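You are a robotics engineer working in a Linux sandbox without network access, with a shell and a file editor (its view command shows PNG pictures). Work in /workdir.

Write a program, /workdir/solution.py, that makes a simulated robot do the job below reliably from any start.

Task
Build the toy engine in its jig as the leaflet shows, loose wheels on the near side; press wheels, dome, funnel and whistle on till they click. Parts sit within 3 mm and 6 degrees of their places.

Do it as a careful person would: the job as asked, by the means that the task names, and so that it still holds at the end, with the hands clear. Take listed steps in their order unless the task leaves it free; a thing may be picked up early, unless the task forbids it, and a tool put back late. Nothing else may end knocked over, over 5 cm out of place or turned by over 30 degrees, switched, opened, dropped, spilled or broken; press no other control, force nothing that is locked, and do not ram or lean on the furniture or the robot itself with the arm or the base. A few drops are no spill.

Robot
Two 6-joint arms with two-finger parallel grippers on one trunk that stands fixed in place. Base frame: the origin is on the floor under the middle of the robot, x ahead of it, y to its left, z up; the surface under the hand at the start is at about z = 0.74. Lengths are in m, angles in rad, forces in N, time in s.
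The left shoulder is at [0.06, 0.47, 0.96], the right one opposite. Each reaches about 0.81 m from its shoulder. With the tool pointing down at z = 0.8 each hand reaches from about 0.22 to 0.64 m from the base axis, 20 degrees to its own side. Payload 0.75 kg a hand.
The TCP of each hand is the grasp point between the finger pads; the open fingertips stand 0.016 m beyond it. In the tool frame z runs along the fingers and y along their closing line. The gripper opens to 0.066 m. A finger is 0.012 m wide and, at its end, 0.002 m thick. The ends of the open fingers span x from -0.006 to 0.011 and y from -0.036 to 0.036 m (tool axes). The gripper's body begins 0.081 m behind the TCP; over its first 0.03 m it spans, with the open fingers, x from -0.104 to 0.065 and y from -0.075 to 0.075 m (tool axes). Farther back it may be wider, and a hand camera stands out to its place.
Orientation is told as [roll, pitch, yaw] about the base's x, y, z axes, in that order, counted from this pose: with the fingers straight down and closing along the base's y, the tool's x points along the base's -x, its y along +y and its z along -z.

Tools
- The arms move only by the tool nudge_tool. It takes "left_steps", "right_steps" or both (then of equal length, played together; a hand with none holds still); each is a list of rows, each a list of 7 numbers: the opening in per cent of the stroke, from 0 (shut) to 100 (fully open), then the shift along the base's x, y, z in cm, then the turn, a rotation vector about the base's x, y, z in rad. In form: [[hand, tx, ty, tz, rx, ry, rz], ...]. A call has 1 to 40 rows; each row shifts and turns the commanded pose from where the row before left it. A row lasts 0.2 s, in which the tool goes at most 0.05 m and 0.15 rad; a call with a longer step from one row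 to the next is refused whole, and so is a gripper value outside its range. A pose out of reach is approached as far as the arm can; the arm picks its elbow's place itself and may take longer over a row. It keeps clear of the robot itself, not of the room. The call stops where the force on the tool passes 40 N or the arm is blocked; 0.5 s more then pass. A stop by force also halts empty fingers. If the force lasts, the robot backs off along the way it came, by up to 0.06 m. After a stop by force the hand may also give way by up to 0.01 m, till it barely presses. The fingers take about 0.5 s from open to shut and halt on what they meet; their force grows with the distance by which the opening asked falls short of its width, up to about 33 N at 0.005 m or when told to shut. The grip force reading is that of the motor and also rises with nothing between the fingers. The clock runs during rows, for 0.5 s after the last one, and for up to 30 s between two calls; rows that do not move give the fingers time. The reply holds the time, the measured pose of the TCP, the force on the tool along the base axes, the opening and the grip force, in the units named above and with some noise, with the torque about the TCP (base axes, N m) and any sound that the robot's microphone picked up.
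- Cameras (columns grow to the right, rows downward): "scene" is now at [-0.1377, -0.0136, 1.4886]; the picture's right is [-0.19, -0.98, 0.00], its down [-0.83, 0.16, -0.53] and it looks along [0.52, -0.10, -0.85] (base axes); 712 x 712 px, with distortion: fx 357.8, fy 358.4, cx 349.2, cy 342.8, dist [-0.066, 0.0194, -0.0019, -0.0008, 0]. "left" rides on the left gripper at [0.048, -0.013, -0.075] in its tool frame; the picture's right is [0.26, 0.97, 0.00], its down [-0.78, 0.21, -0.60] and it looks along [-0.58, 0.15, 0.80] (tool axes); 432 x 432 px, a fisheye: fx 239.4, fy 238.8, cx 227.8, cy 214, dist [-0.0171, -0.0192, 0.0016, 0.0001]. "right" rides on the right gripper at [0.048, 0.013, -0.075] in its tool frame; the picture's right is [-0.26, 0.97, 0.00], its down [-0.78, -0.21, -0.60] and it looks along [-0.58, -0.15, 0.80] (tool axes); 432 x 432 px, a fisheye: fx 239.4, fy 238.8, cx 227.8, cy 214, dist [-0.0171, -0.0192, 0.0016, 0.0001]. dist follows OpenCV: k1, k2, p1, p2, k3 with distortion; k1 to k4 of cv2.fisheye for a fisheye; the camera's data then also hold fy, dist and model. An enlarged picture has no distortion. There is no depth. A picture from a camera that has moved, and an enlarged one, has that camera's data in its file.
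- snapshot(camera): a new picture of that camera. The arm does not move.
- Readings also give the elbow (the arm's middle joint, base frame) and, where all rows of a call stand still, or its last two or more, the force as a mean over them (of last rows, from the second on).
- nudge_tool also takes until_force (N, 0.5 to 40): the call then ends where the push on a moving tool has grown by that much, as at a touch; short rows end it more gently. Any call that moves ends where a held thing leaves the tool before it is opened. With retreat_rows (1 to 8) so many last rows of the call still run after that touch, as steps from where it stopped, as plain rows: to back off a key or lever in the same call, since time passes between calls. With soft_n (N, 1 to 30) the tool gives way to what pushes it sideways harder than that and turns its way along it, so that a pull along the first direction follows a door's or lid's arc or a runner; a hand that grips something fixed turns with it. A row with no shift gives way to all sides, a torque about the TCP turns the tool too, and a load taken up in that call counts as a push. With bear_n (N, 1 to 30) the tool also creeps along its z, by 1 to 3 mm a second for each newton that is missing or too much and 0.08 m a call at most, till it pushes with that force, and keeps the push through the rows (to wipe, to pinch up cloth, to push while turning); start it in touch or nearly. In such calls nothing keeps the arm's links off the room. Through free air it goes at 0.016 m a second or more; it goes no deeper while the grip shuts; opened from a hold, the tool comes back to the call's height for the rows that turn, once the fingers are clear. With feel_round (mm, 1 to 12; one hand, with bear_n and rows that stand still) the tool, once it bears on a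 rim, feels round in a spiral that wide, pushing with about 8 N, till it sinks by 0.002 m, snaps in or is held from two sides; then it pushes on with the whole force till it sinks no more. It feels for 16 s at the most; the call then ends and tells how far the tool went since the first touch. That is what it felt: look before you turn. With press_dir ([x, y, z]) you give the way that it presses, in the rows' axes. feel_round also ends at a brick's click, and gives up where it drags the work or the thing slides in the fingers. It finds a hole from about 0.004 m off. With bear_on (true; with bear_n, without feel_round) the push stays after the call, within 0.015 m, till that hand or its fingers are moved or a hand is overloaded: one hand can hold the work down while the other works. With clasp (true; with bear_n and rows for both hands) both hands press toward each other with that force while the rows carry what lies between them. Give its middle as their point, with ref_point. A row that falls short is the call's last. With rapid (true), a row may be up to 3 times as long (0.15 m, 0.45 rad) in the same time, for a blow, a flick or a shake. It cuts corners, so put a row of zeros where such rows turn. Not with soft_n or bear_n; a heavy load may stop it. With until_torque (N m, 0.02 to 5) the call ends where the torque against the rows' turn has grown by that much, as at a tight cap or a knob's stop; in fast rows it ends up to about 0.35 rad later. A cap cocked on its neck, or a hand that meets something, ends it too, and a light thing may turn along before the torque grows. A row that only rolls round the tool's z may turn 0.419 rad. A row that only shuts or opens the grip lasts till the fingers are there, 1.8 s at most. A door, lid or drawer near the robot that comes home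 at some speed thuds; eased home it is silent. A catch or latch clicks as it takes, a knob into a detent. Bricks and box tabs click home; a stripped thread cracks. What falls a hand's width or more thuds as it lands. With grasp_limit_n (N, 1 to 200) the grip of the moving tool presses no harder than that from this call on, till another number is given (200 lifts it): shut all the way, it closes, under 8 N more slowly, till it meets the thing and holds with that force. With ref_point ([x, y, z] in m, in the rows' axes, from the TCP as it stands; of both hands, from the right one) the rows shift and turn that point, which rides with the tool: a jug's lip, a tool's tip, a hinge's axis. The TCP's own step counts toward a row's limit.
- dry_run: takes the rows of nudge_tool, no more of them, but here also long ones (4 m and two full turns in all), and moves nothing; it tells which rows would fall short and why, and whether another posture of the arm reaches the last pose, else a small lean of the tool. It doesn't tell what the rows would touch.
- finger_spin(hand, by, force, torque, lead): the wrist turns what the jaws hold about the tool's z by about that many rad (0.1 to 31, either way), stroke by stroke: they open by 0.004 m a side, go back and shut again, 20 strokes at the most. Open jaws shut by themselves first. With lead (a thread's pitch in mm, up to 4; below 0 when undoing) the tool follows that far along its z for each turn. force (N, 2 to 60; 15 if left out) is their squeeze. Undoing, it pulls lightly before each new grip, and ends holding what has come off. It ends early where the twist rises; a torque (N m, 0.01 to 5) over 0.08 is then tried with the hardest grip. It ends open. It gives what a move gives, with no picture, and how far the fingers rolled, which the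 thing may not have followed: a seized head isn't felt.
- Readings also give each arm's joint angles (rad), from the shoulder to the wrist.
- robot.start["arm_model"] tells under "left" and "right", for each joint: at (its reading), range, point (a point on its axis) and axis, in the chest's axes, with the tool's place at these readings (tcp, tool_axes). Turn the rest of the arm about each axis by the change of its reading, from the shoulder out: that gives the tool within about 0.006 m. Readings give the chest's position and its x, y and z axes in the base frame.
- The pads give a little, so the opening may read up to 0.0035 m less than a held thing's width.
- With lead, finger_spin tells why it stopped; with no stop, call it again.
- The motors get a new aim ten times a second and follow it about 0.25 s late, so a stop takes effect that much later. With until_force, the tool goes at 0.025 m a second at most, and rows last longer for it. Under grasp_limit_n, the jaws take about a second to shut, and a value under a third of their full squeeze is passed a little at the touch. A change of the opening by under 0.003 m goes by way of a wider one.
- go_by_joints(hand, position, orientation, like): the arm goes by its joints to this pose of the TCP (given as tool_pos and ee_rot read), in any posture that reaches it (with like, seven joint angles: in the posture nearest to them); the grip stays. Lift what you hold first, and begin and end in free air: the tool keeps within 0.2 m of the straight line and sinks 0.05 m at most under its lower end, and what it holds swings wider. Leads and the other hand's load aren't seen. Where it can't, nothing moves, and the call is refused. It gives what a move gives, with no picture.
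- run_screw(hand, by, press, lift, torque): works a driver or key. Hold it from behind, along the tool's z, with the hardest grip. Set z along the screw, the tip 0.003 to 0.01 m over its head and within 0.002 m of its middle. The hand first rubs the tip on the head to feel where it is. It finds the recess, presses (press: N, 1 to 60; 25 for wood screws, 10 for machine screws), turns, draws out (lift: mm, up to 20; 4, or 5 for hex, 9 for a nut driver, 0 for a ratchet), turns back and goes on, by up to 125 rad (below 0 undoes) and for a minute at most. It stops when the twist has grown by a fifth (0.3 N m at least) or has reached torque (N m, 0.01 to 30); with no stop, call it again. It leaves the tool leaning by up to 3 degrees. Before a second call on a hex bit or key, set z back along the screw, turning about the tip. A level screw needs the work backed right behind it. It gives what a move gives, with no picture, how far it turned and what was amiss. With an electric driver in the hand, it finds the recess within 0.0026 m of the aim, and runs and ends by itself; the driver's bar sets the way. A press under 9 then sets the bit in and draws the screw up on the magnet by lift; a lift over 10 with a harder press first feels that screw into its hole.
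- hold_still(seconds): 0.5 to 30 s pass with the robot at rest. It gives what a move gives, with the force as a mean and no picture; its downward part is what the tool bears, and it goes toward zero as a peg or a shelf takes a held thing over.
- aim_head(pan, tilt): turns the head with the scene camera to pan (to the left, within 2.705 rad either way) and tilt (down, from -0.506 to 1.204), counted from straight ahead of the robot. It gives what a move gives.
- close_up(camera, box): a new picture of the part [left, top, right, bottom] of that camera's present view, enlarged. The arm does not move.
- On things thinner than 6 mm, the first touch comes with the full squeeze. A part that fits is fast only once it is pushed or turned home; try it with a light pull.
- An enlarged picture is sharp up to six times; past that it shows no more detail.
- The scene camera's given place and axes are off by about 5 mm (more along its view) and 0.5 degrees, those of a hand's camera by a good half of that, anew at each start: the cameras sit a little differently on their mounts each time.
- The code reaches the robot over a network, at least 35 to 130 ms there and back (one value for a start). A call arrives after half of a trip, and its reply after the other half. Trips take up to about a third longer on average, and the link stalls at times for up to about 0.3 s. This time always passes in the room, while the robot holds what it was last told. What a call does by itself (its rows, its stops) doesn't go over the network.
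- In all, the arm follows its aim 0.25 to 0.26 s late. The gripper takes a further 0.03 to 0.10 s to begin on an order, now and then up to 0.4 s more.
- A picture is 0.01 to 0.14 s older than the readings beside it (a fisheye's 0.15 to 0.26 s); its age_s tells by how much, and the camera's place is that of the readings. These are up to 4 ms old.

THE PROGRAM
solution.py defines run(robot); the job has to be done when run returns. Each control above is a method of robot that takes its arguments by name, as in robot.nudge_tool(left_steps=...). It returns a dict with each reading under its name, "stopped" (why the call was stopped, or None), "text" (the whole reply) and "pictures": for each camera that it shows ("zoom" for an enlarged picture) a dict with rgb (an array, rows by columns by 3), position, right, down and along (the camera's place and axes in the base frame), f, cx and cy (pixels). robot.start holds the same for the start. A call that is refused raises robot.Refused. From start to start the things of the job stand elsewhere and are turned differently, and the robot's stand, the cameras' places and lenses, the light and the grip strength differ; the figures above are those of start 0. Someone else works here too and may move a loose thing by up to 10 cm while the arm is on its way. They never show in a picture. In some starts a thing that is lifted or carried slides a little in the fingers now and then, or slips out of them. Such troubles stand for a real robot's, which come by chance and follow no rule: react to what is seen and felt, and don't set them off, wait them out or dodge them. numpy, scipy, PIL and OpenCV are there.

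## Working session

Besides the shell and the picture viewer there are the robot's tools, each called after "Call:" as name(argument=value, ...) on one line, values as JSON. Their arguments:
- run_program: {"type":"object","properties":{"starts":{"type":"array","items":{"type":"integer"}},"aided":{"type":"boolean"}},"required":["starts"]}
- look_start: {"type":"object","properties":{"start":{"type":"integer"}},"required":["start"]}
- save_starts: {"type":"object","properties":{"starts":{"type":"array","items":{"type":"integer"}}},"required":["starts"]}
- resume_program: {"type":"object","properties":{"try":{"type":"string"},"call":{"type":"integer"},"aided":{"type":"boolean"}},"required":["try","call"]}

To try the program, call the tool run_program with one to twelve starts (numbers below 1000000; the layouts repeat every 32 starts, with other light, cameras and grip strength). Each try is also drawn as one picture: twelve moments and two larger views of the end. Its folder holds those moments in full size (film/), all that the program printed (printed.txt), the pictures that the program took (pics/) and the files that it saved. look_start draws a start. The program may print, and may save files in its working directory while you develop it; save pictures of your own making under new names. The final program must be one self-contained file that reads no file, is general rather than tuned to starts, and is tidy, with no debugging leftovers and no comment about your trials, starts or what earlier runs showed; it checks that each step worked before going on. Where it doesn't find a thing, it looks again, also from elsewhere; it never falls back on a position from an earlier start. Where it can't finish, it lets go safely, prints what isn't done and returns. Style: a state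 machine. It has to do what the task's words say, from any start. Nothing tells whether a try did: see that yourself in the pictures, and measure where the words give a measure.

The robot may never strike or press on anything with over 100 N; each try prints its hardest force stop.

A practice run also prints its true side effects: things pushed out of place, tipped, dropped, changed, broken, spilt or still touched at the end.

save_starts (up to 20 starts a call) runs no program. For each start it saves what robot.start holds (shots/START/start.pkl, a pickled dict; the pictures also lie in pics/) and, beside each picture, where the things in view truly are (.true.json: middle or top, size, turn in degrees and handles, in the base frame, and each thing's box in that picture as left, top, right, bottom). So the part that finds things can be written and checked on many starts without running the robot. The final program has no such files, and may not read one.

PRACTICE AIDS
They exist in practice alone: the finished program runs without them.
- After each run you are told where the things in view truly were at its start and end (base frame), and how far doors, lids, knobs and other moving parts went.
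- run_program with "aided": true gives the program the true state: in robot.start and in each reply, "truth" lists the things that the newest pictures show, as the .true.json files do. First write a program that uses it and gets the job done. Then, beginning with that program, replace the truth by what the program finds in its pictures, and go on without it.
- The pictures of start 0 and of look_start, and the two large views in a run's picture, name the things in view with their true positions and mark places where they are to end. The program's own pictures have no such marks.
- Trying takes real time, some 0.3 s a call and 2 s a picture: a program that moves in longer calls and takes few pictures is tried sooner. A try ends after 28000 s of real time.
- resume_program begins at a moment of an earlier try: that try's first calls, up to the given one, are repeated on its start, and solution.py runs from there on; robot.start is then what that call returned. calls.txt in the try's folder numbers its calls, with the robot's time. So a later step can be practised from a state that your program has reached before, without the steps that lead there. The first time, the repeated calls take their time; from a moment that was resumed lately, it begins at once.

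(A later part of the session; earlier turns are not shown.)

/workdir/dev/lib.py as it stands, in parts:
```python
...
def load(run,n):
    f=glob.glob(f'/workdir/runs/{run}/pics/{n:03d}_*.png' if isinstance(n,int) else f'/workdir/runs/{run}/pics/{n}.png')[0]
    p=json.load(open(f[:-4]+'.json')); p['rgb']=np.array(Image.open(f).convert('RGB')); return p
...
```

```bash
cd /workdir && cat src/h_skills.py dev/dbg.py dev/sk.py dev/e14.py dev/e15.py dev/lib.py dev/mont.py
```

```text
# ----------------------------------------------------------------------------- seeing

class Trouble(Exception):
    """A step did not work."""


class Eyes:
    """Keeps the world up to date with the head camera and the hands' cameras."""

    def __init__(self, link):
        self.link, self.mats = link, {}

    def head_view(self, world):
        view = View(self.link.call("snapshot", camera="scene")["pictures"]["scene"])
        view.balance(world.mat_points())
        return view

    def enlarged(self, whole, world, point, radius):
        """The head camera's enlarged view of a ball about a point."""
        half = min(whole.focal[0] * radius / norm(point - whole.eye), whole.size.min() / 2)
        u, v = whole.project(point).clip(half, whole.size - half)
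        box = [int(u - half), int(v - half), int(u + half), int(v + half)]
        view = View(self.link.call("close_up", camera="scene", box=box)["pictures"]["zoom"])
        view.balance(world.mat_points(), whole.mat)
        return view

    def find_jig(self):
        """A world with the jig and the leaflet in it, or None."""
        ahead = 0.7 * self.link.readings["head pan, tilt"][0]
        world = World(pose((0.48, ahead, TABLE)))
        whole = self.head_view(world)
        for offset in (0, 0.08, -0.08, 0.18, -0.18):
            world.jig = pose((0.48, ahead + offset, TABLE))
            world.jig = Match([whole], world.engine(), [], world.jig[:3, 3], spread_of((0.05, 0.05, 0), (0, 0, 0.03))).motion @ world.jig
            close = self.enlarged(whole, world, world.jig[:3, 3] + Z * 0.05, 0.19)
            match = Match([close], world.engine(), [], world.jig[:3, 3], spread_of((0.005, 0.005, 0), (0, 0, 0.02)))
            if match.score > 0.6:
                world.jig = match.motion @ world.jig
                break
        else:
            return None
        guesses = [shifted(world.jig, np.array([x, y, 0])) for x in (0.2, 0.3) for y in (-0.07, 0.07)]
        matches = [(Match([whole], [Body(LEAFLET, guess, "white")], world.engine(), guess[:3, 3],
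                          spread_of((0.04, 0.04, 0), (0, 0, 0.15))), guess) for guess in guesses]
        match, guess = max(matches, key=lambda pair: pair[0].score)
        world.leaflet = match.motion @ guess
        return world

    def survey(self, world, fallen):
        """Finds all loose parts anew with the head camera; those that it cannot see there are kept."""
        whole, jig = self.head_view(world), world.jig[:3, 3]
        views = [self.enlarged(whole, world, np.array([x, jig[1] + y, TABLE]), radius)
                 for x, radius in ((0.63, 0.25), (0.36, 0.26)) for y in (0, 0.38, -0.38)]
        known = world.fixtures() + world.engine()
        ground = Ground(views, jig[:2] - (0.245, 0.62), jig[:2] + (0.37, 0.62), known)
        hidden = [thing for thing in world.things if not thing.fitted and ground.hidden(thing)]
        world.things = [thing for thing in world.things if thing.fitted]
        world.things += ground.find(world.missing(), known, fallen)
        for thing in hidden:
            if thing.kind in world.missing() and all(norm(thing.middle - other.middle) > 0.02 for other in world.things):
                world.things.append(thing)

    def hand_view(self, arm, world):
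        self.link.call("hold_still", seconds=0.5)
        arm.read()
        view = View(self.link.call("snapshot", camera=arm.hand)["pictures"][arm.hand])
        view.pose = arm.calibration.camera(arm.hand, arm.q)[0]
        view.balance(world.mat_points(), self.mats.get(arm.hand))
        self.mats[arm.hand] = view.mat
        view.fingers = finger_bodies(arm.tool, arm.gap)
        return view

    @staticmethod
    def camera_spread(arm, shift, turn):
        """The likely motions of the world about the hand's camera."""
        doubt = 2 * arm.calibration.camera_doubt(arm.hand, arm.q) + np.diag(np.repeat([shift, turn], 3) ** 2)
        return np.linalg.cholesky(doubt)

    def sight_engine(self, arm, view, world, held=(), without=None):
        """Matches the engine and learns from it. Gives the motion from where it was believed to where it is seen."""
        hiders = view.fingers + list(held) + world.loose(without)
        match = Match([view], world.engine(without), hiders, view.eye, self.camera_spread(arm, 0.8 * MM, 0.003))
        view.matches = getattr(view, "matches", []) + [match]
        if match.score < 0.55 or match.count < 40:
            return None
        seen = inv(match.motion) @ view.pose
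        arm.calibration.add_sighting(arm.hand, arm.q, seen, match.covariance)
        view.pose = arm.calibration.camera(arm.hand, arm.q)[0]
        view.fingers = finger_bodies(arm.tool, arm.gap)
        return view.pose @ inv(seen)

    def sight_fingers(self, arm, views_and_gaps):
        """Learns the camera's mount from how it sees the fingers."""
        for view, gap in views_and_gaps:
            view.pose = arm.calibration.mount(arm.hand)
            match = Match([view], finger_bodies(np.eye(4), gap), [], view.eye, spread_of(3 * MM, 0.005))
            view.matches = [match]
            if match.score > 0.6:
                arm.calibration.add_mount(arm.hand, inv(match.motion) @ view.pose, match.covariance)

    def locate(self, arm, view, world, thing, doubt):
        """Matches a loose part where it is believed to lie. Tells whether it was there."""
        height = np.sqrt(arm.calibration.camera_doubt(arm.hand, arm.q)[2, 2] + (0.5 * MM) ** 2)
        turn = 0 if thing.kind.round and thing.upright else 10 * doubt
        match = Match([view], thing.bodies, view.fingers + world.bodies(thing), thing.middle,
                      spread_of((doubt, doubt, height), (0, 0, turn)))
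        view.matches = getattr(view, "matches", []) + [match]
        if match.score < 0.62 or match.count < 15:
            return False
        thing.pose = match.motion @ thing.pose
        return True

    def search_near(self, view, world, thing, radius, fallen):
        """Looks for a part about the place where it was. Tells whether it was found."""
        known = view.fingers + world.bodies(thing)
        ground = Ground([view], thing.middle[:2] - radius, thing.middle[:2] + radius, known)
        for other in ground.find([thing.kind], known, fallen):
            thing.pose = other.pose
            return True
        return False

    def sight_held(self, arm, view, world, thing, hold):
        """Matches the part in the fingers. Gives the hand's pose in the part's frame, or None."""
        tool = arm.tool
        for slide, swing in ((1.5 * MM, 0.03), (5 * MM, 0.2)):
            spread = np.kron(np.eye(2), tool[:3, :3]) @ spread_of((slide, 0.7 * MM, slide), (0.02, swing, 0.02))
            place = tool @ inv(hold)
            match = Match([view], thing.kind.bodies(place), view.fingers + world.bodies(thing),
                          apply(tool, (PAD_MIDDLE, 0, FINGERTIP - 3 * MM)), spread)
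            view.matches = getattr(view, "matches", []) + [match]
            if match.score > 0.65:
                return inv(match.motion @ place) @ tool
        return None


# ----------------------------------------------------------------------------- handling

class Hands:
    """What the arms can do with the parts."""

    def __init__(self, link, eyes, arms, world):
        self.link, self.eyes, self.arms, self.world = link, eyes, arms, world
        self.calibrated, self.out = set(), None

    def park(self):
        if self.out:
            self.travel(self.out, PARKING[self.out.hand])
            self.out = None

    def travel(self, arm, tool, held=None, hold=None, opening=None):
        """Takes the hand to a pose by a way that clears everything, once the other arm is out of the way."""
        if self.out is not arm:
            self.park()
            self.out = arm
        bodies = finger_bodies(np.eye(4), max(arm.opening, arm.gap, opening or 0)) + [Body(PALM, np.eye(4))]
        cluster = Cluster(bodies + (held.kind.bodies(inv(hold)) if held else []))
        goal = arm.calibration.joints(arm.hand, tool)
        if not np.isfinite(goal).all():
            raise Trouble("a pose is out of reach")
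        route = Planner(self.world, self.arms, held).route(arm, cluster, goal, 0.02 if arm in self.calibrated else 0.045)
        arm.opening = arm.opening if opening is None else opening
        if not arm.swing(*route):
            raise Trouble("the arm was stopped on its way")

    def calibrate(self, arm):
        """Looks at the jig from the postures that tell the most about the arm, and at the fingers."""
        random, jig = np.random.default_rng(0), self.world.jig[:3, 3]
        planner, postures = Planner(self.world, self.arms), []
        toward = unit((SHOULDERS[arm.hand] - jig) * (1, 1, 0))
        for _ in range(3000):
            place = jig + toward * random.uniform(0, 0.3) + random.uniform((-0.1, -0.1, 0.12), (0.1, 0.1, 0.26))
            tool = pose(place, rot(np.r_[random.normal(0, 0.45, 2), 0]) @ rot(Z * random.uniform(-np.pi, np.pi)) @ DOWN)
            camera, q = tool @ CAMERA_MOUNTS[arm.hand], arm.reach(tool)
            if strain(q) < 2 and camera[:3, 2] @ unit(jig + Z * 0.04 - camera[:3, 3]) > 0.88 and len(postures) < 150:
                room, height = planner.clearance(arm, hand_cluster(66), q, 0.05)
                postures += [(q, tool, norm(jig - camera[:3, 3]))] if room >= 0.05 and height > 0.11 else []

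        def worth(posture):
            noise = np.repeat([posture[2] ** 2 * 0.01, posture[2] * 0.008], 3) ** 2
            return np.linalg.slogdet(arm.calibration.camera_doubt(arm.hand, posture[0]) / noise + np.eye(6))[1]

        seen, fingers = 0, []
        for gap in [FULL_GAP, 0.02, 0.04] * 4:
            if seen < 7 and postures:
                self.travel(arm, postures.pop(max(range(len(postures)), key=lambda k: worth(postures[k])))[1], opening=gap)
                view = self.eyes.hand_view(arm, self.world)
                seen += self.eyes.sight_engine(arm, view, self.world) is not None
                self.eyes.sight_fingers(arm, [(view, arm.gap)])
        if seen < 4:
            raise Trouble(f"the {arm.hand} hand's camera does not find the jig")
        self.calibrated.add(arm)


import pickle,time,sys,traceback
from PIL import Image
np.set_printoptions(precision=2,suppress=True,linewidth=200)
_out=open('o.txt','w'); _t0=time.time(); _n=[0]; _L=[None]
def P(*a): print('%4.0f'%(_L[0].readings.get('clock',0) if _L[0] else 0),*a,file=_out,flush=True)
def mm(v): return np.round(np.asarray(v)*1e3,1)
_vi=View.__init__
def _view(self,p): _vi(self,p); self.rgb=np.asarray(p['rgb']); self.picture=p
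View.__init__=_view
_mi=Match.__init__
def _match(self,views,bodies,hiders,pivot,spread,plain=False):
    _mi(self,views,bodies,hiders,pivot,spread,plain); v=views[0]
    if v.fisheye:
        o=Outline(v,bodies,hiders,self.motion); v.drawn=getattr(v,'drawn',[])+[(v.project(apply(self.motion,o.points)),o.rim,self.score)]
        im=cv2.resize(v.rgb,None,fx=1.5,fy=1.5,interpolation=cv2.INTER_CUBIC)
        for k,(uv,rim,sc) in enumerate(v.drawn):
            col=[(0,255,0),(255,0,255),(0,255,255),(255,255,0)][k%4]
            for u,w in uv: cv2.circle(im,(int(((u+.5)*1.5-.5)*16),int(((w+.5)*1.5-.5)*16)),11,col,-1,cv2.LINE_AA,4)
            cv2.putText(im,'%.2f'%sc,(5,60+20*k),0,.6,col,2)
        Image.fromarray(im).save('v%03d.jpg'%v.number,quality=90)
Match.__init__=_match
_hv=Eyes.hand_view
def _hand_view(self,arm,world):
    v=_hv(self,arm,world); _n[0]+=1; v.number=_n[0]
    pickle.dump(dict(picture=v.picture,pose=v.pose,mat=v.mat,tool=arm.tool,gap=arm.gap,hand=arm.hand,jig=world.jig,leaflet=world.leaflet,things=[(t.kind.name,t.pose,t.fitted) for t in world.things]),open('v%03d.pkl'%v.number,'wb'))
    return v
Eyes.hand_view=_hand_view
def setup(robot):
    link=Link(robot); _L[0]=link; cal=Calibration(np.array([.48,0,.78])); arms={h:Arm(link,h,cal) for h in HANDS}; eyes=Eyes(link)
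    for h,a in arms.items(): a.swing(a.reach(PARKING[h]))
    world=eyes.find_jig(); eyes.survey(world,False); P('jig',world.jig[:3,3],'missing',[k.name for k in world.missing()])
    pickle.dump((world.jig,world.leaflet,[(t.kind.name,t.pose) for t in world.things]),open('world.pkl','wb'))
    return link,arms,eyes,world,Hands(link,eyes,arms,world)
_calls=[0]; _lc=Link.call
def _call(self,control,**a):
    r=_lc(self,control,**a); _calls[0]+=1
    extra=[l for l in r['text'].splitlines() if not l.startswith(('clock','left_','right_','chest','head','left joints allow','right joints allow'))]
    if control not in ('snapshot','close_up') and extra: P('#%d'%_calls[0],control,' | '.join(extra)[:260])
    return r
Link.call=_call
def save(H,tag,**more):
    w=H.world; c=H.arms['left'].calibration
    d=dict(calls=_calls[0],n=_n[0],jig=w.jig,leaflet=w.leaflet,things=[dict(vars(t),kind=t.kind.name) for t in w.things],cal=vars(c),mats=H.eyes.mats,readings={k:v for k,v in H.link.readings.items() if k not in('pictures','truth')},
        arms={h:{k:v for k,v in vars(a).items() if k not in('link','calibration')} for h,a in H.arms.items()},calibrated=[a.hand for a in H.calibrated],out=H.out and H.out.hand,more=more)
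    pickle.dump(d,open('s_%s.pkl'%tag,'wb')); P('SAVED',tag,'call',_calls[0])
def restore(robot,path):
    d=pickle.load(open(path,'rb')); _calls[0]=d['calls']; _n[0]=d['n']
    link=Link.__new__(Link); link.robot=robot; link.sounds=[]; link.readings=dict(d['readings']); link.readings.update(robot.start); _L[0]=link
    cal=Calibration(d['cal']['pivot']); vars(cal).update(d['cal']); arms={h:Arm(link,h,cal) for h in HANDS}
    for h,a in arms.items(): vars(a).update(d['arms'][h])
    eyes=Eyes(link); eyes.mats=d['mats']; w=World(d['jig']); w.leaflet=d['leaflet']; kinds={s.kind.name:s.kind for s in STEPS}
    for t in d['things']:
        n=Thing(kinds[t['kind']],t['pose']); vars(n).update(t,kind=n.kind); w.things.append(n)
    H=Hands(link,eyes,arms,w); H.calibrated={arms[h] for h in d['calibrated']}; H.out=arms.get(d['out'])
    return link,arms,eyes,w,H,d['more']
def zoom(H,point,radius=.09):
    whole=H.eyes.head_view(H.world); return H.eyes.enlarged(whole,H.world,point,radius)
def true(H,name,near=None):
    t=[t for t in H.link.readings.get('truth',{}).get('things',[]) if name in t['name']] if isinstance(H.link.readings.get('truth'),dict) else [t for t in H.link.readings.get('truth',[]) if name in t['name']]
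    if near is not None: t=[x for x in t if norm(np.array(x['centre'])-near)<.05]
    return [{k:v for k,v in x.items() if k not in('box','name')} for x in t]
def tol(x,y,z,a): return np.array([x*MM,y*MM,z*MM,a,a,a])
def pick(H,thing,choice):
    arm,grasp,world,eyes=choice.arm,choice.grasp,H.world,H.eyes
    turn=inv(thing.pose)@choice.place
    H.travel(arm,shifted(choice.tool,Z*HOVER),opening=grasp.opening)
    for height,doubt in ((0.02,3*MM),(0,1*MM)):
        view=eyes.hand_view(arm,world); old=thing.pose
        ok=eyes.locate(arm,view,world,thing,doubt)
        P('locate v%d'%view.number,ok,'%.2f'%view.matches[-1].score,mm(difference(thing.pose,old)),'z',mm(thing.pose[2,3]-TABLE))
        if not ok and height:
            ok=eyes.search_near(view,world,thing,.13,False); P('search',ok,mm(difference(thing.pose,old)))
            return None
        target=thing.pose@turn@grasp.tool
        arm.glide(shifted(target,Z*(height or .004)))
    arm.settle(shifted(target,Z*.004),tol(1.2,1.2,3,.03))
    ok=arm.settle(target,tol(1,1,.8,.03),np.array([PAD_MIDDLE,0,FINGERTIP]))
    P('at grasp',ok,mm(arm.miss(target,np.zeros(3))))
    arm.set_gap(0); arm.set_gap(0)
    P('closed gap',mm(arm.gap),'miss',mm(arm.miss(target,np.zeros(3))),H.link.readings[arm.hand+'_gripper_force'])
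    hold=inv(thing.pose@turn)@arm.tool
    d=difference(hold,grasp.tool); c=grasp.tool[:3,1]
    hold=stepped(grasp.tool,np.r_[d[:3]-c*(d[:3]@c),c*(d[3:]@c)])
    arm.shift(Z*0.04); P('lifted gap',mm(arm.gap))
    return hold
def above(H,thing,step,choice,hold,gap=.012):
    arm,world,eyes=choice.arm,H.world,H.eyes
    seat=pose(-Z*step.short)@choice.place
    H.travel(arm,pose(step.entry*(step.travel+gap))@seat@hold,thing,hold)
    return look(H,arm,thing,seat,hold)
def look(H,arm,thing,seat,hold):
    world,eyes=H.world,H.eyes
    view=eyes.hand_view(arm,world)
    new=eyes.sight_held(arm,view,world,thing,hold)
    P('held v%d'%view.number,new is not None,'%.2f'%view.matches[-1].score,mm(difference(inv(new),inv(hold))) if new is not None else '','gap',mm(arm.gap))
    hold=hold if new is None else new
    fix=eyes.sight_engine(arm,view,world,thing.kind.bodies(arm.tool@inv(hold)),thing)
    P('engine',fix is not None,'%.2f'%view.matches[-1].score,view.matches[-1].count,mm(difference(fix@seat,seat)) if fix is not None else '')
    return (seat if fix is None else fix@seat),hold
def advance(H,arm,seat,hold,entry,point,start,end,stride,limit=4*MM):
    """point in the part's frame"""
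    p=apply(inv(hold),point); h=start
    while True:
        h-=stride
        miss=arm.miss(seat@hold,p); lat=miss[:3]-entry*(miss[:3]@entry)
        arm.shift(-entry*stride+lat*.5)
        miss=arm.miss(seat@hold,p); left=-miss[:3]@entry; lag=(apply(arm.tool,p)-apply(arm.steered,p))@entry
        P(' adv left',mm(left),'lag',mm(lag),'miss',mm(miss),'F',H.link.readings[arm.hand+'_force'],'gap',mm(arm.gap))
        if lag>limit or left<end: return left
def T(H,near):
    return [(x['centre'],x['tilt'],x['yaw']) for n in('axle','wheel') for x in true(H,n,near) if (x['size'][2]>.03)==(n=='axle')]
def sight_axle(H,arm,view,thing,held=(),tilt=.05):
    w=H.world; R=w.jig[:3,:3]; pivot=apply(w.jig,(.02,apply(inv(w.jig),thing.middle)[1],.028))
    sp=np.array([[.5*MM,0,0,0,0,0],[tilt*.015,0,0,0,tilt,0],[0,.3*MM,0,0,0,0],[0,0,0,0,0,.01],[0,0,.2*MM,0,0,0]]).T
    m=Match([view],thing.bodies,view.fingers+list(held)+w.bodies(thing),pivot,np.kron(np.eye(2),R)@sp,True)
    p=m.motion@thing.pose
    P('axle v%d'%view.number,'%.2f'%m.score,m.count,'tip',mm(apply(inv(w.jig)@p,(0,0,.066))),'tilt %.1f'%np.degrees(np.arcsin(p[2,2])))
    return p
def take(H,step,hands,ok=lambda p:True):
    for n in range(3):
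        plans=[(Planner(H.world,{h:H.arms[h] for h in hands},t).plan(t,step),t) for t in H.world.things if t.kind is step.kind and not t.fitted]
        plan,thing=min([p for p in plans if p[0] and p[0][3]],key=lambda p:p[0][0])
        P('PLAN',plan[0],thing.pose[:3,3],'tool z',plan[1].tool[:3,2],plan[2].tool[:3,2],'x',plan[2].tool[:3,0])
        hold=pick(H,thing,plan[1])
        if hold is not None: return thing,plan[2],hold
def lay_axle(H,step):
    thing,choice,hold=take(H,step,['left']); a=choice.arm; world=H.world
    off=pose(X*.003); choice.place=off@choice.place
    seat,hold=above(H,thing,step,choice,hold,.012); p=np.array([0,0,.032]); pt=apply(inv(hold),p)
    a.glide(pose(Z*.028)@seat@hold); a.settle(pose(Z*.026)@seat@hold,tol(1,.8,3,.015),pt)
    a.glide(pose(Z*.010)@seat@hold,.008); a.settle(pose(Z*.008)@seat@hold,tol(1,.6,2,.012),pt)
    advance(H,a,seat,hold,Z,p,.008,.002,.003,3*MM); seat=inv(off)@seat
    advance(H,a,pose(Z*.0005)@seat,hold,X,p,.004,-.003,.002,2*MM)
    a.settle(pose(Z*.0003-X*min(0,a.miss(seat@hold,pt)[0]*-1))@seat@hold,tol(1,.6,.8,.02),pt,3)
    H.link.call('snapshot',camera='left'); P('before release',mm(a.miss(seat@hold,pt)),T(H,thing.middle*0+seat[:3,3]))
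    a.set_gap(.013); thing.pose,thing.fitted=world.jig@step.place,True
    a.shift(-X*.015+Z*.01); view=H.eyes.hand_view(a,world); H.eyes.sight_engine(a,view,world,(),thing)
    thing.pose=sight_axle(H,a,view,thing); P('after',T(H,seat[:3,3]))
    return thing

def steer(H,a,target,pt,tolr,tag=''):
    miss=a.miss(target,pt); a.follow([a.goal+a.correction(miss,pt,tolr)]); return a.miss(target,pt)
def thread(H,a,thing,ax,seat,hold):
    world,eyes=H.world,H.eyes
    side=np.sign((a.calibration.camera(a.hand,a.q)[0][:3,3]-a.tool[:3,3])[1])
    a.glide(pose(-X*.025+Z*.015+Y*-.036*side)@seat@hold)
    view=eyes.hand_view(a,world); new=eyes.sight_held(a,view,world,thing,hold); P('held',view.number,mm(difference(inv(new),inv(hold)))); hold=new
    held=thing.kind.bodies(a.tool@inv(hold)); fix=eyes.sight_engine(a,view,world,held,thing); ax.pose=sight_axle(H,a,view,ax,held,.03); P(T(H,ax.middle))
    d=ax.pose[:3,2]; tip=apply(ax.pose,(0,0,.066)); s=np.sign(seat[:3,2]@d); inner=Z*(0 if s>0 else .012)
    R=rot(turn_between(seat[:3,2]*s,d))@seat[:3,:3]; mouth=pose(tip-R@inner-Z*.0005,R); pt=apply(inv(hold),inner)
    at=lambda h: pose(d*h)@mouth@hold
    a.glide(at(.012)); a.settle(at(.008),tol(2,1,1,.015),pt,4)
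    h=.008
    for n in range(22):
        m=steer(H,a,at(h-.002),pt,tol(.6,.2,.2,.005)); m=a.miss(at(0),pt); h=-m[:3]@d; lat=m[:3]+d*h
        H.link.call('snapshot',camera='left') if h<.002 else 0
        P(' h',mm(h),'lat',mm(lat[1:]),'ang',mm(m[4:]),[x for x in T(H,ax.middle) if abs(x[0][1]-ax.middle[1]+.013)<.02] if h<.002 else '')
        if .0005<h<.003 and norm(lat)>.0008: h+=.002
        if h<-.0105: break
    return hold,mouth
def peek(H,a,point,r=.013):
    v=View(H.link.call('snapshot',camera=a.hand)['pictures'][a.hand]); v.pose=a.calibration.camera(a.hand,a.q)[0]
    u,w=v.project(point); h=int(v.focal[0]*r/norm(point-v.eye)); return H.link.call('close_up',camera=a.hand,box=[int(u)-h,int(w)-h,int(u)+h,int(w)+h])
def prelook(H,a,thing,ax,seat,hold,tilt=.03):
    world,eyes=H.world,H.eyes
    a.glide(pose(-X*.025+Z*.015+Y*.036)@seat@hold)
    view=eyes.hand_view(a,world); new=eyes.sight_held(a,view,world,thing,hold); P('held',view.number,mm(difference(inv(new),inv(hold)))); hold=new
    held=thing.kind.bodies(a.tool@inv(hold)); fix=eyes.sight_engine(a,view,world,held,thing); ax.pose=sight_axle(H,a,view,ax,held,tilt); return hold
def TT(H,ax): return [x[:2] for x in T(H,ax.middle) if abs(x[0][1]-ax.middle[1]+.013)<.02]
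def enter(H,a,ax,seat,hold,depth,peeks=False):
    d=ax.pose[:3,2]; tip=apply(ax.pose,(0,0,.066)); s=np.sign(seat[:3,2]@d); inner=Z*(0 if s>0 else .012)
    R=rot(turn_between(seat[:3,2]*s,d))@seat[:3,:3]; mouth=pose(tip-R@inner,R); pt=apply(inv(hold),inner)
    at=lambda h: pose(d*h)@mouth@hold
    a.glide(at(.013)); a.settle(at(.009),tol(2,1,1,.015),pt,4)
    h=.009; log=[]
    for n in range(22):
        m=steer(H,a,at(h-.002),pt,tol(.6,.2,.2,.005)); m=a.miss(at(0),pt); h=-m[:3]@d; lat=m[:3]+d*h
        if h<.004: log.append('%.1f:%s'%(h*1e3,mm(lat[1:])))
        if peeks and h<.004: peek(H,a,apply(a.tool@inv(hold),Z*.006))
        if h<-depth: break
    H.link.call('snapshot',camera='left'); t=TT(H,ax); e=round(39-1e3*(t[0][0][0]-t[1][0][0])) if len(t)==2 else None
    P('ENTER',*log,'ang',mm(m[4:]),t,'e',e)
    return e,at
def run(robot):
    link,arms,eyes,world,H,m=restore(robot,'/workdir/runs/017_start5/s_wheel.pkl'); a=arms['left']
    thing=world.things[m['wheel']]; hold=m['hold']; first=True
    for ax in sorted([t for t in world.things if t.fitted],key=lambda t:t.middle[1]):
        y=apply(inv(world.jig),ax.middle)[1]; seat=pose(Y*y)@m['seat']
        ax.pose=motion(np.array([.0005,0,0,0,.05,0]),apply(world.jig,(.02,0,.028)))@ax.pose
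        for k in range(5):
            hold=prelook(H,a,thing,ax,seat,hold)
            e,at=enter(H,a,ax,seat,hold,.003,first); first=False
            a.glide(at(.013),.003)
            if not e or e<2: break
def run(robot):
    link,arms,eyes,world,H,m=restore(robot,'/workdir/runs/017_start5/s_wheel.pkl'); a=arms['left']
    a.shift(-X*.03+Z*.01); log=[]
    def rec(tag): log.append((tag,a.goal.copy(),a.q.copy(),a.aim.copy(),np.array(link.readings['left_joint angles']),np.array(link.readings['left_tool_pos'])))
    for j in range(6):
        for s in (1,-1):
            for n in range(12):
                d=np.zeros(6); d[j]=s*.0016; a.follow([a.goal+d]); rec(('single',j,s))
    for step in (.002,.004):
      for rep in range(3):
        a.shift(-X*.012); J=jacobian('left',a.q,(0,0,.012))[:3,:3]; d=np.r_[np.linalg.solve(J,X*step),0,0,0]
        for n in range(int(.016/step)): a.follow([a.goal+d]); rec(('three',step,rep))
        a.shift(-X*.004)
    pickle.dump(log,open('log.pkl','wb'))
import os; os.environ['OMP_NUM_THREADS']='1'; os.environ['OPENBLAS_NUM_THREADS']='1'
import glob,json,pickle,time,sys
from PIL import Image
for _f in sorted(glob.glob('/workdir/src/*.py')): exec(compile(open(_f).read(),_f,'exec'))
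np.set_printoptions(precision=2,suppress=True,linewidth=170)
def load(run,n):
    f=glob.glob(f'/workdir/runs/{run}/pics/{n:03d}_*.png' if isinstance(n,int) else f'/workdir/runs/{run}/pics/{n}.png')[0]
    p=json.load(open(f[:-4]+'.json')); p['rgb']=np.array(Image.open(f).convert('RGB')); return p
def names_of(run): return [f.split('/')[-1][:-4] for f in sorted(glob.glob(f'/workdir/runs/{run}/pics/*.png'))]
def tile(ims,cols,out='/workdir/tmp/m.png'):
    while len(ims)%cols: ims=ims+[ims[0]*0]
    Image.fromarray(np.vstack([np.hstack(ims[i:i+cols]) for i in range(0,len(ims),cols)])).save(out)
def dots(im,uv,col,s=1,r=12):
    for u,w in uv: cv2.circle(im,(int(((u+.5)*s-.5)*16),int(((w+.5)*s-.5)*16)),r,col,-1,cv2.LINE_AA,4)
KINDS=list(dict.fromkeys(s.kind for s in STEPS))
def kind_of(name): return next((k for k in KINDS[::-1] if name.endswith(k.name)),None)
def truth(st):
    d={}
    for f in sorted(glob.glob(f'/workdir/shots/{st}/pics/*.true.json')):
        for t in json.load(open(f))['things']: d[t['name'],tuple(t['centre'])]=t
    return list(d.values())
def overlay(v,rgb,bodies,s=1,hiders=(),im=None,col=(0,255,0)):
    if im is None: im=cv2.resize(rgb,None,fx=s,fy=s,interpolation=cv2.INTER_CUBIC)
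    o=Outline(v,bodies,list(hiders),np.eye(4),spacing=4/s); dots(im,v.project(o.points),col,s,11); return im
def hand_views(run,ns):
    out=[]
    for n in ns:
        d=pickle.load(open(f'/workdir/runs/{run}/v{n:03d}.pkl','rb')); v=View(d['picture']); v.pose=d['pose']; v.mat=d['mat']; v.rgb=np.asarray(d['picture']['rgb'])
        w=World(d['jig']); w.leaflet=d['leaflet']
        for nm,p,f in d['things']: t=Thing(kind_of(nm),p); t.fitted=f; w.things.append(t)
        v.fingers=finger_bodies(d['tool'],d['gap']); v.world=w; v.tool=d['tool']; v.gap=d['gap']; v.n=n; out.append(v)
    return out
def register(v,s=.004,a=.02):
    m=Match([v],v.world.engine(),v.fingers+v.world.loose(),v.eye,spread_of(s,a)); v.pose=inv(m.motion)@v.pose; v.fingers=finger_bodies(inv(m.motion)@v.tool,v.gap); return m.score
def mm(v): return np.round(np.asarray(v)*1e3,1)
import sys,glob
from PIL import Image, ImageDraw
def mont(files,cols,size,out='/workdir/tmp/m.png'):
    rows=(len(files)+cols-1)//cols
    W=Image.new('RGB',(cols*size,rows*size))
    for i,f in enumerate(files):
        im=Image.open(f).convert('RGB'); s=size/max(im.size); im=im.resize((int(im.size[0]*s),int(im.size[1]*s)),Image.LANCZOS)
        ImageDraw.Draw(im).text((3,3),f.split('/')[-1][:-4],fill=(255,0,255))
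        W.paste(im,((i%cols)*size,(i//cols)*size))
    W.save(out)
if __name__=='__main__':
    cols,size,d=int(sys.argv[1]),int(sys.argv[2]),sys.argv[3]
    fs=[]
    for a in sys.argv[4:]:
        if a.isdigit(): fs+=sorted(glob.glob(f'{d}/pics/{int(a):03d}_*.png'))
        else: fs+=sorted(glob.glob(f'{d}/{a}'))
    mont(fs,cols,size)
```

View /workdir/start0/pics/000_scene.png

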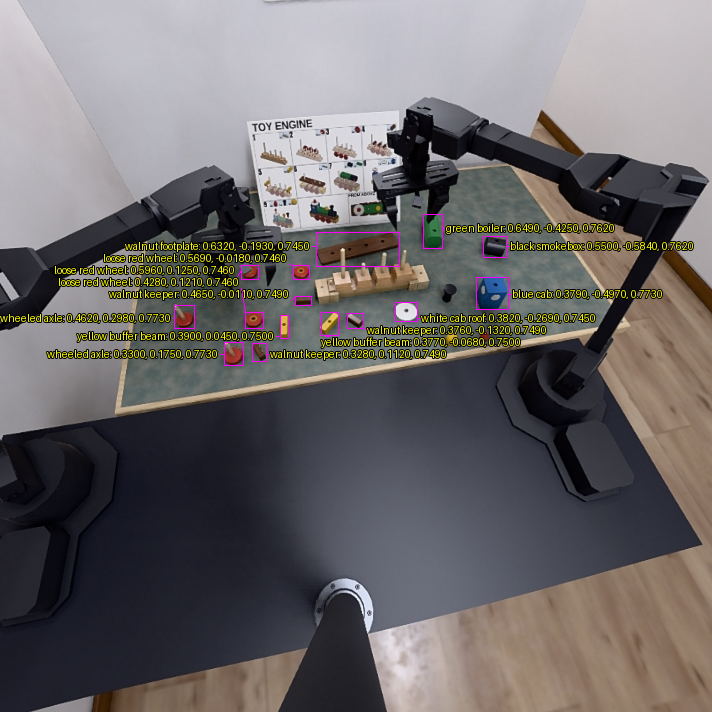

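```bash
cd /workdir && ls runs runs/020_start5 runs/020_start5/pics | head -120; ls tmp | head -50; cat runs/020_start5/o.txt | cut -c1-260
```

```text
runs:
002_start0
003_start1
004_start0
005_start0
006_start0
006_start1
006_start10
006_start2
006_start5
006_start8
007_start0
007_start1
008_start0
009_start0
010_start0
011_start0
011_start1
012_start1
012_start3
012_start4
012_start6
012_start7
012_start9
013_start5
014_start5
015_start5
016_start5
017_start5
018_start5
019_start5
020_start5

runs/020_start5:
calls.txt
film
film.png
o.txt
pics
printed.txt
solution.py
v023.jpg
v023.pkl
v024.jpg
v024.pkl
v025.jpg
v025.pkl
v026.jpg
v026.pkl
v027.jpg
v027.pkl
v028.jpg
v028.pkl
v029.jpg
v029.pkl
v030.jpg
v030.pkl
v031.jpg
v031.pkl

runs/020_start5/pics:
182_left.json
182_left.png
185_left.json
185_left.png
192_left.json
192_left.png
193_zoom.json
193_zoom.png
195_left.json
195_left.png
196_zoom.json
196_zoom.png
198_left.json
198_left.png
199_zoom.json
199_zoom.png
201_left.json
201_left.png
202_zoom.json
202_zoom.png
203_left.json
203_left.png
208_left.json
208_left.png
218_left.json
218_left.png
223_left.json
223_left.png
233_left.json
233_left.png
237_left.json
237_left.png
249_left.json
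249_left.png
253_left.json
253_left.png
264_left.json
264_left.png
268_left.json
268_left.png
280_left.json
280_left.png
284_left.json
284_left.png
298_left.json
298_left.png
302_left.json
302_left.png
313_left.json
313_left.png
318_left.json
318_left.png
327_left.json
327_left.png
Ts.pkl
col.pkl
colc.pkl
fing.pkl
fing3.pkl
jigfits.pkl
jigpos.py
m.png
m1.png
t.py
 246 held 23 [ 1.5  0.2  1.3 -9.2  2.4 -3.5]
 246 axle v23 0.72 65 tip [-33.7 -53.   34.9] tilt 2.1
 255 ENTER 3.2:[-1.6  1. ] 0.4:[-0.5 -0.9] -0.9:[ 1.  -0.8] -3.4:[-0.1 -0.6] ang [ 2.4 -4.2] [([0.43, -0.003, 0.774], 87), ([0.394, -0.004, 0.775], 89)] e 3
 260 held 24 [-0.  -0.   0.1  1.1  3.  -2.1]
 260 axle v24 0.34 51 tip [-31.5 -52.4  39.1] tilt 6.6
 268 ENTER 2.6:[ 0.3 -0.5] 1.1:[-1.6  1.4] -0.6:[-0.8  1.3] -3.2:[-0.8  0.1] ang [ 7.4 -5.4] [([0.396, -0.002, 0.779], 85)] e None
 273 held 25 [-0.   0.  -0.  -0.6 -2.5 -1.2]
 273 axle v25 0.71 73 tip [-33.2  -0.4  36.1] tilt 3.3
 282 ENTER 2.5:[0.5 0.3] -0.2:[-0.8 -0.2] -2.1:[-1.3 -0.8] -3.9:[1.1 0.3] ang [0.2 0.3] [([0.43, 0.049, 0.774], 87), ([0.396, 0.048, 0.775], 87)] e 5
 286 held 26 [ 0.  -0.   0.  -2.1  3.2  2.7]
 286 axle v26 0.78 47 tip [-31.6  -0.4  39.6] tilt 7.1
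 295 ENTER 2.9:[ 0.7 -0.2] 0.3:[-0.8 -0.2] -1.0:[ 0.  -0.6] -2.9:[-0.9  0.8] -4.6:[0.6 0.6] ang [6.1 2.1] [([0.431, 0.049, 0.775], 83), ([0.397, 0.048, 0.779], 84)] e 5
 300 held 27 [-0.  -0.  -0.   2.5 -4.  -0.4]
 300 axle v27 0.84 40 tip [-31.2   0.6  40.3] tilt 8.1
 308 ENTER 2.0:[-0.2  0.6] -0.2:[ 0.7 -0.4] -2.1:[0.2 0.3] -3.2:[ 1.  -0.1] ang [ 2.2 -0.2] [([0.431, 0.049, 0.776], 82), ([0.396, 0.049, 0.781], 83)] e 4
 313 held 28 [ 0.   0.  -0.   0.7 -0.5 -2.6]
 313 axle v28 0.84 36 tip [-31.7   0.9  39.5] tilt 7.2
 322 ENTER 3.9:[-0.1  0.2] 2.6:[-0.5  0.1] 1.3:[ 0.1 -0.1] -1.0:[0.6 0.5] -2.9:[0.  0.1] -4.5:[1.1 0.3] ang [3.3 5.4] [([0.431, 0.049, 0.775], 83), ([0.397, 0.049, 0.779], 84)] e 5
 327 held 29 [-0.  -0.   0.1  3.1  1.6  0.3]
 327 axle v29 0.45 33 tip [-31.3   1.3  40.3] tilt 8.2
 338 ENTER 2.8:[-0.7 -0.2] 1.7:[-0.4 -0. ] 0.6:[ 0.2 -0.2] -1.4:[-0.9 -0.1] -4.3:[0.3 0.5] ang [1.8 5.8] [([0.397, 0.05, 0.78], 83)] e None
 343 held 30 [ 0.   0.   0.1  2.1  1.9 -4.6]
 343 axle v30 0.86 41 tip [-31.7  52.   38.9] tilt 6.4
 352 ENTER 2.3:[-0.5  0.3] 0.9:[-1.1  0.2] -1.7:[0.7 0.5] -2.8:[0.  0.3] -5.4:[0.2 0.1] ang [1.6 5.1] [([0.435, 0.101, 0.775], 83), ([0.398, 0.101, 0.779], 85)] e 2
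 357 held 31 [ 0.  -0.  -0.   2.1 -0.7  1.6]
 357 axle v31 0.45 35 tip [-31.4  52.4  39.5] tilt 7.0
 364 ENTER 3.7:[-0.4  0.2] 2.7:[-0.6  0.1] -0.5:[1.9 0.1] -3.1:[0.3 0.4] ang [-2.9 -3. ] [([0.396, 0.101, 0.779], 84)] e None
```

```bash
cd /workdir && python3 dev/mont.py 4 300 runs/020_start5 192 193 195 196 198 199 201 202 && cp tmp/m.png tmp/m1.png; ls pics runs/002_start0/pics runs/003_start1/pics | head -60
```

```text
pics:

runs/002_start0/pics:
000_left.json
000_left.png
000_right.json
000_right.png
000_scene.json
000_scene.png
002_scene.json
002_scene.png
003_zoom.json
003_zoom.png
004_zoom.json
004_zoom.png
005_zoom.json
005_zoom.png
006_zoom.json
006_zoom.png
007_zoom.json
007_zoom.png
008_zoom.json
008_zoom.png

runs/003_start1/pics:
000_left.json
000_left.png
000_right.json
000_right.png
000_scene.json
000_scene.png
```

View /workdir/tmp/m1.png

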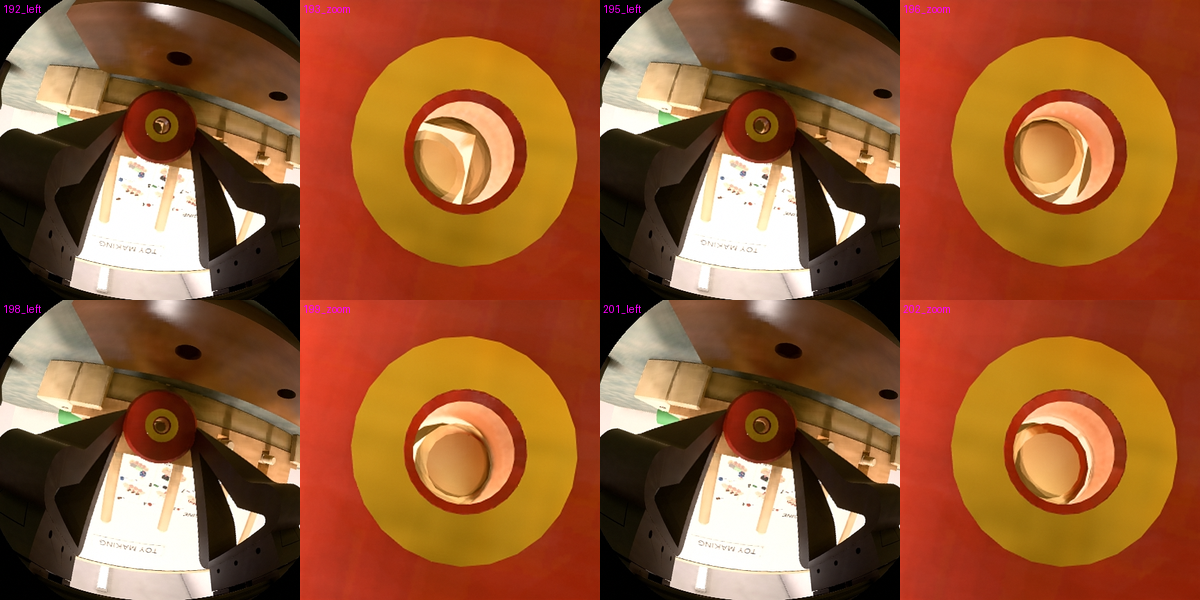

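```bash
cd /workdir && python3 dev/mont.py 3 420 runs/002_start0 3 4 5 6 7 8
```

```text
(no output)
```

View /workdir/tmp/m.png

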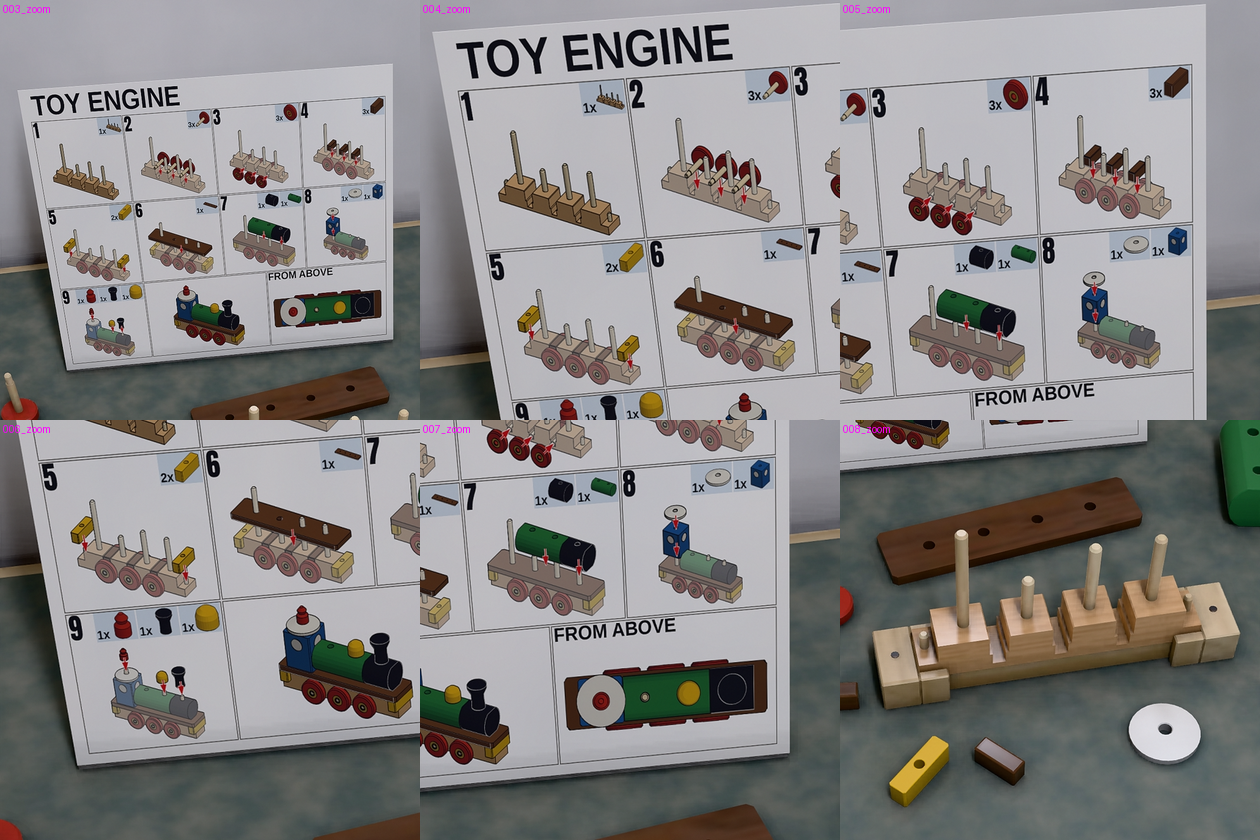

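```bash
cd /workdir && cat > tmp/t.py <<'E'
import pickle,numpy as np
np.set_printoptions(precision=1,suppress=True,linewidth=200)
log=pickle.load(open('runs/019_start5/log.pkl','rb'))
import itertools
for tag,g in itertools.groupby(log,key=lambda r:r[0]):
    g=list(g)
    if tag[0]=='single':
        j=tag[1]; q=np.array([r[2] for r in g]); goal=np.array([r[1] for r in g])
        print(tag,'dq',np.diff(q[:,j])*1e3,'others rms',np.diff(q,axis=0).std(0)*1e3)
    else:
        q=np.array([r[2] for r in g]); goal=np.array([r[1] for r in g]); print(tag,'err rms',(q-goal).std(0)*1e3,'pos',np.diff(np.array([r[5] for r in g]),axis=0).std(0)*1e3)
E
python3 tmp/t.py; tail -5 runs/019_start5/calls.txt | cut -c1-250
```

```text
('single', 0, 1) dq [1.1 1.4 1.6 2.7 1.  0.7 0.2 4.5 1.7 2.2 1.3] others rms [1.1 0.3 0.6 0.7 1.  1.2]
('single', 0, -1) dq [-0.2 -0.5 -1.9 -4.1 -1.7 -1.8 -1.3 -1.9 -0.2 -0.4 -3.2] others rms [1.2 0.5 1.3 1.9 1.2 2.7]
('single', 1, 1) dq [ 4.6  1.2  0.5 -0.1  2.1  0.7  5.6  0.   0.9  1.   3.7] others rms [0.3 1.9 0.9 4.1 0.7 4.2]
('single', 1, -1) dq [-0.5 -0.  -1.4 -5.5 -0.2 -1.4 -6.4 -1.  -0.7 -0.4 -0.4] others rms [0.1 2.1 0.3 2.4 1.3 2.8]
('single', 2, 1) dq [ 0.2  0.   1.6  0.2 -0.2  0.5  1.4  7.6  1.8 -0.1  0. ] others rms [0.2 0.3 2.1 1.9 0.7 1.9]
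('single', 2, -1) dq [-0.4 -5.5  0.4 -0.1 -0.6 -0.  -7.4 -0.6 -2.  -3.6 -0.6] others rms [0.2 0.2 2.4 2.2 0.3 4.7]
('single', 3, 1) dq [-0.2  4.   3.2  0.   0.  -0.3  3.8  0.   0.1 11.9  0. ] others rms [0.3 0.3 0.3 3.5 0.7 3.6]
('single', 3, -1) dq [-2.2 -0.   0.  -3.8  0.  -0.  -7.2 -1.9 -0.   0.   0. ] others rms [0.2 0.3 0.3 2.2 0.5 0.8]
('single', 4, 1) dq [-0.3  0.3  0.   4.9  0.2  0.2 -0.   3.7  7.7  0.2  0.2] others rms [0.1 0.4 0.5 0.8 2.5 2.5]
('single', 4, -1) dq [-8.5 -0.   0.   1.3 -9.5  0.1  0.   0.   0.  -0.1  0.1] others rms [0.1 0.2 0.3 0.6 3.6 0.6]
('single', 5, 1) dq [ 0.1  1.8 -0.2  3.3  1.8  0.  -0.   0.  -0.   0.   0. ] others rms [0.2 0.1 0.2 0.6 0.7 1.1]
('single', 5, -1) dq [  0.1   0.    0.    0.   -0.2   0.   -0.  -15.8   7.    0.2 -14.2] others rms [0.2 0.2 0.9 3.2 0.8 6.4]
('three', 0.002, 0) err rms [1.4 1.3 2.3 3.  1.9 3.3] pos [0.8 0.7 0.5]
('three', 0.002, 1) err rms [1.1 1.3 2.7 0.7 1.8 2.5] pos [0.5 1.  0.4]
('three', 0.002, 2) err rms [1.6 2.9 4.7 0.5 1.9 3. ] pos [0.9 0.8 0.7]
('three', 0.004, 0) err rms [0.8 0.8 2.5 2.6 2.2 4.5] pos [0.3 0.2 0.5]
('three', 0.004, 1) err rms [1.6 1.8 1.9 1.6 1.4 3.6] pos [0.8 1.  0.6]
('three', 0.004, 2) err rms [1.7 1.1 2.  1.4 2.1 1.7] pos [0.3 1.5 0.4]
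343 394.7 s nudge_tool
344 395.5 s nudge_tool
345 396.3 s nudge_tool
346 397.1 s nudge_tool
347 397.9 s nudge_tool
```

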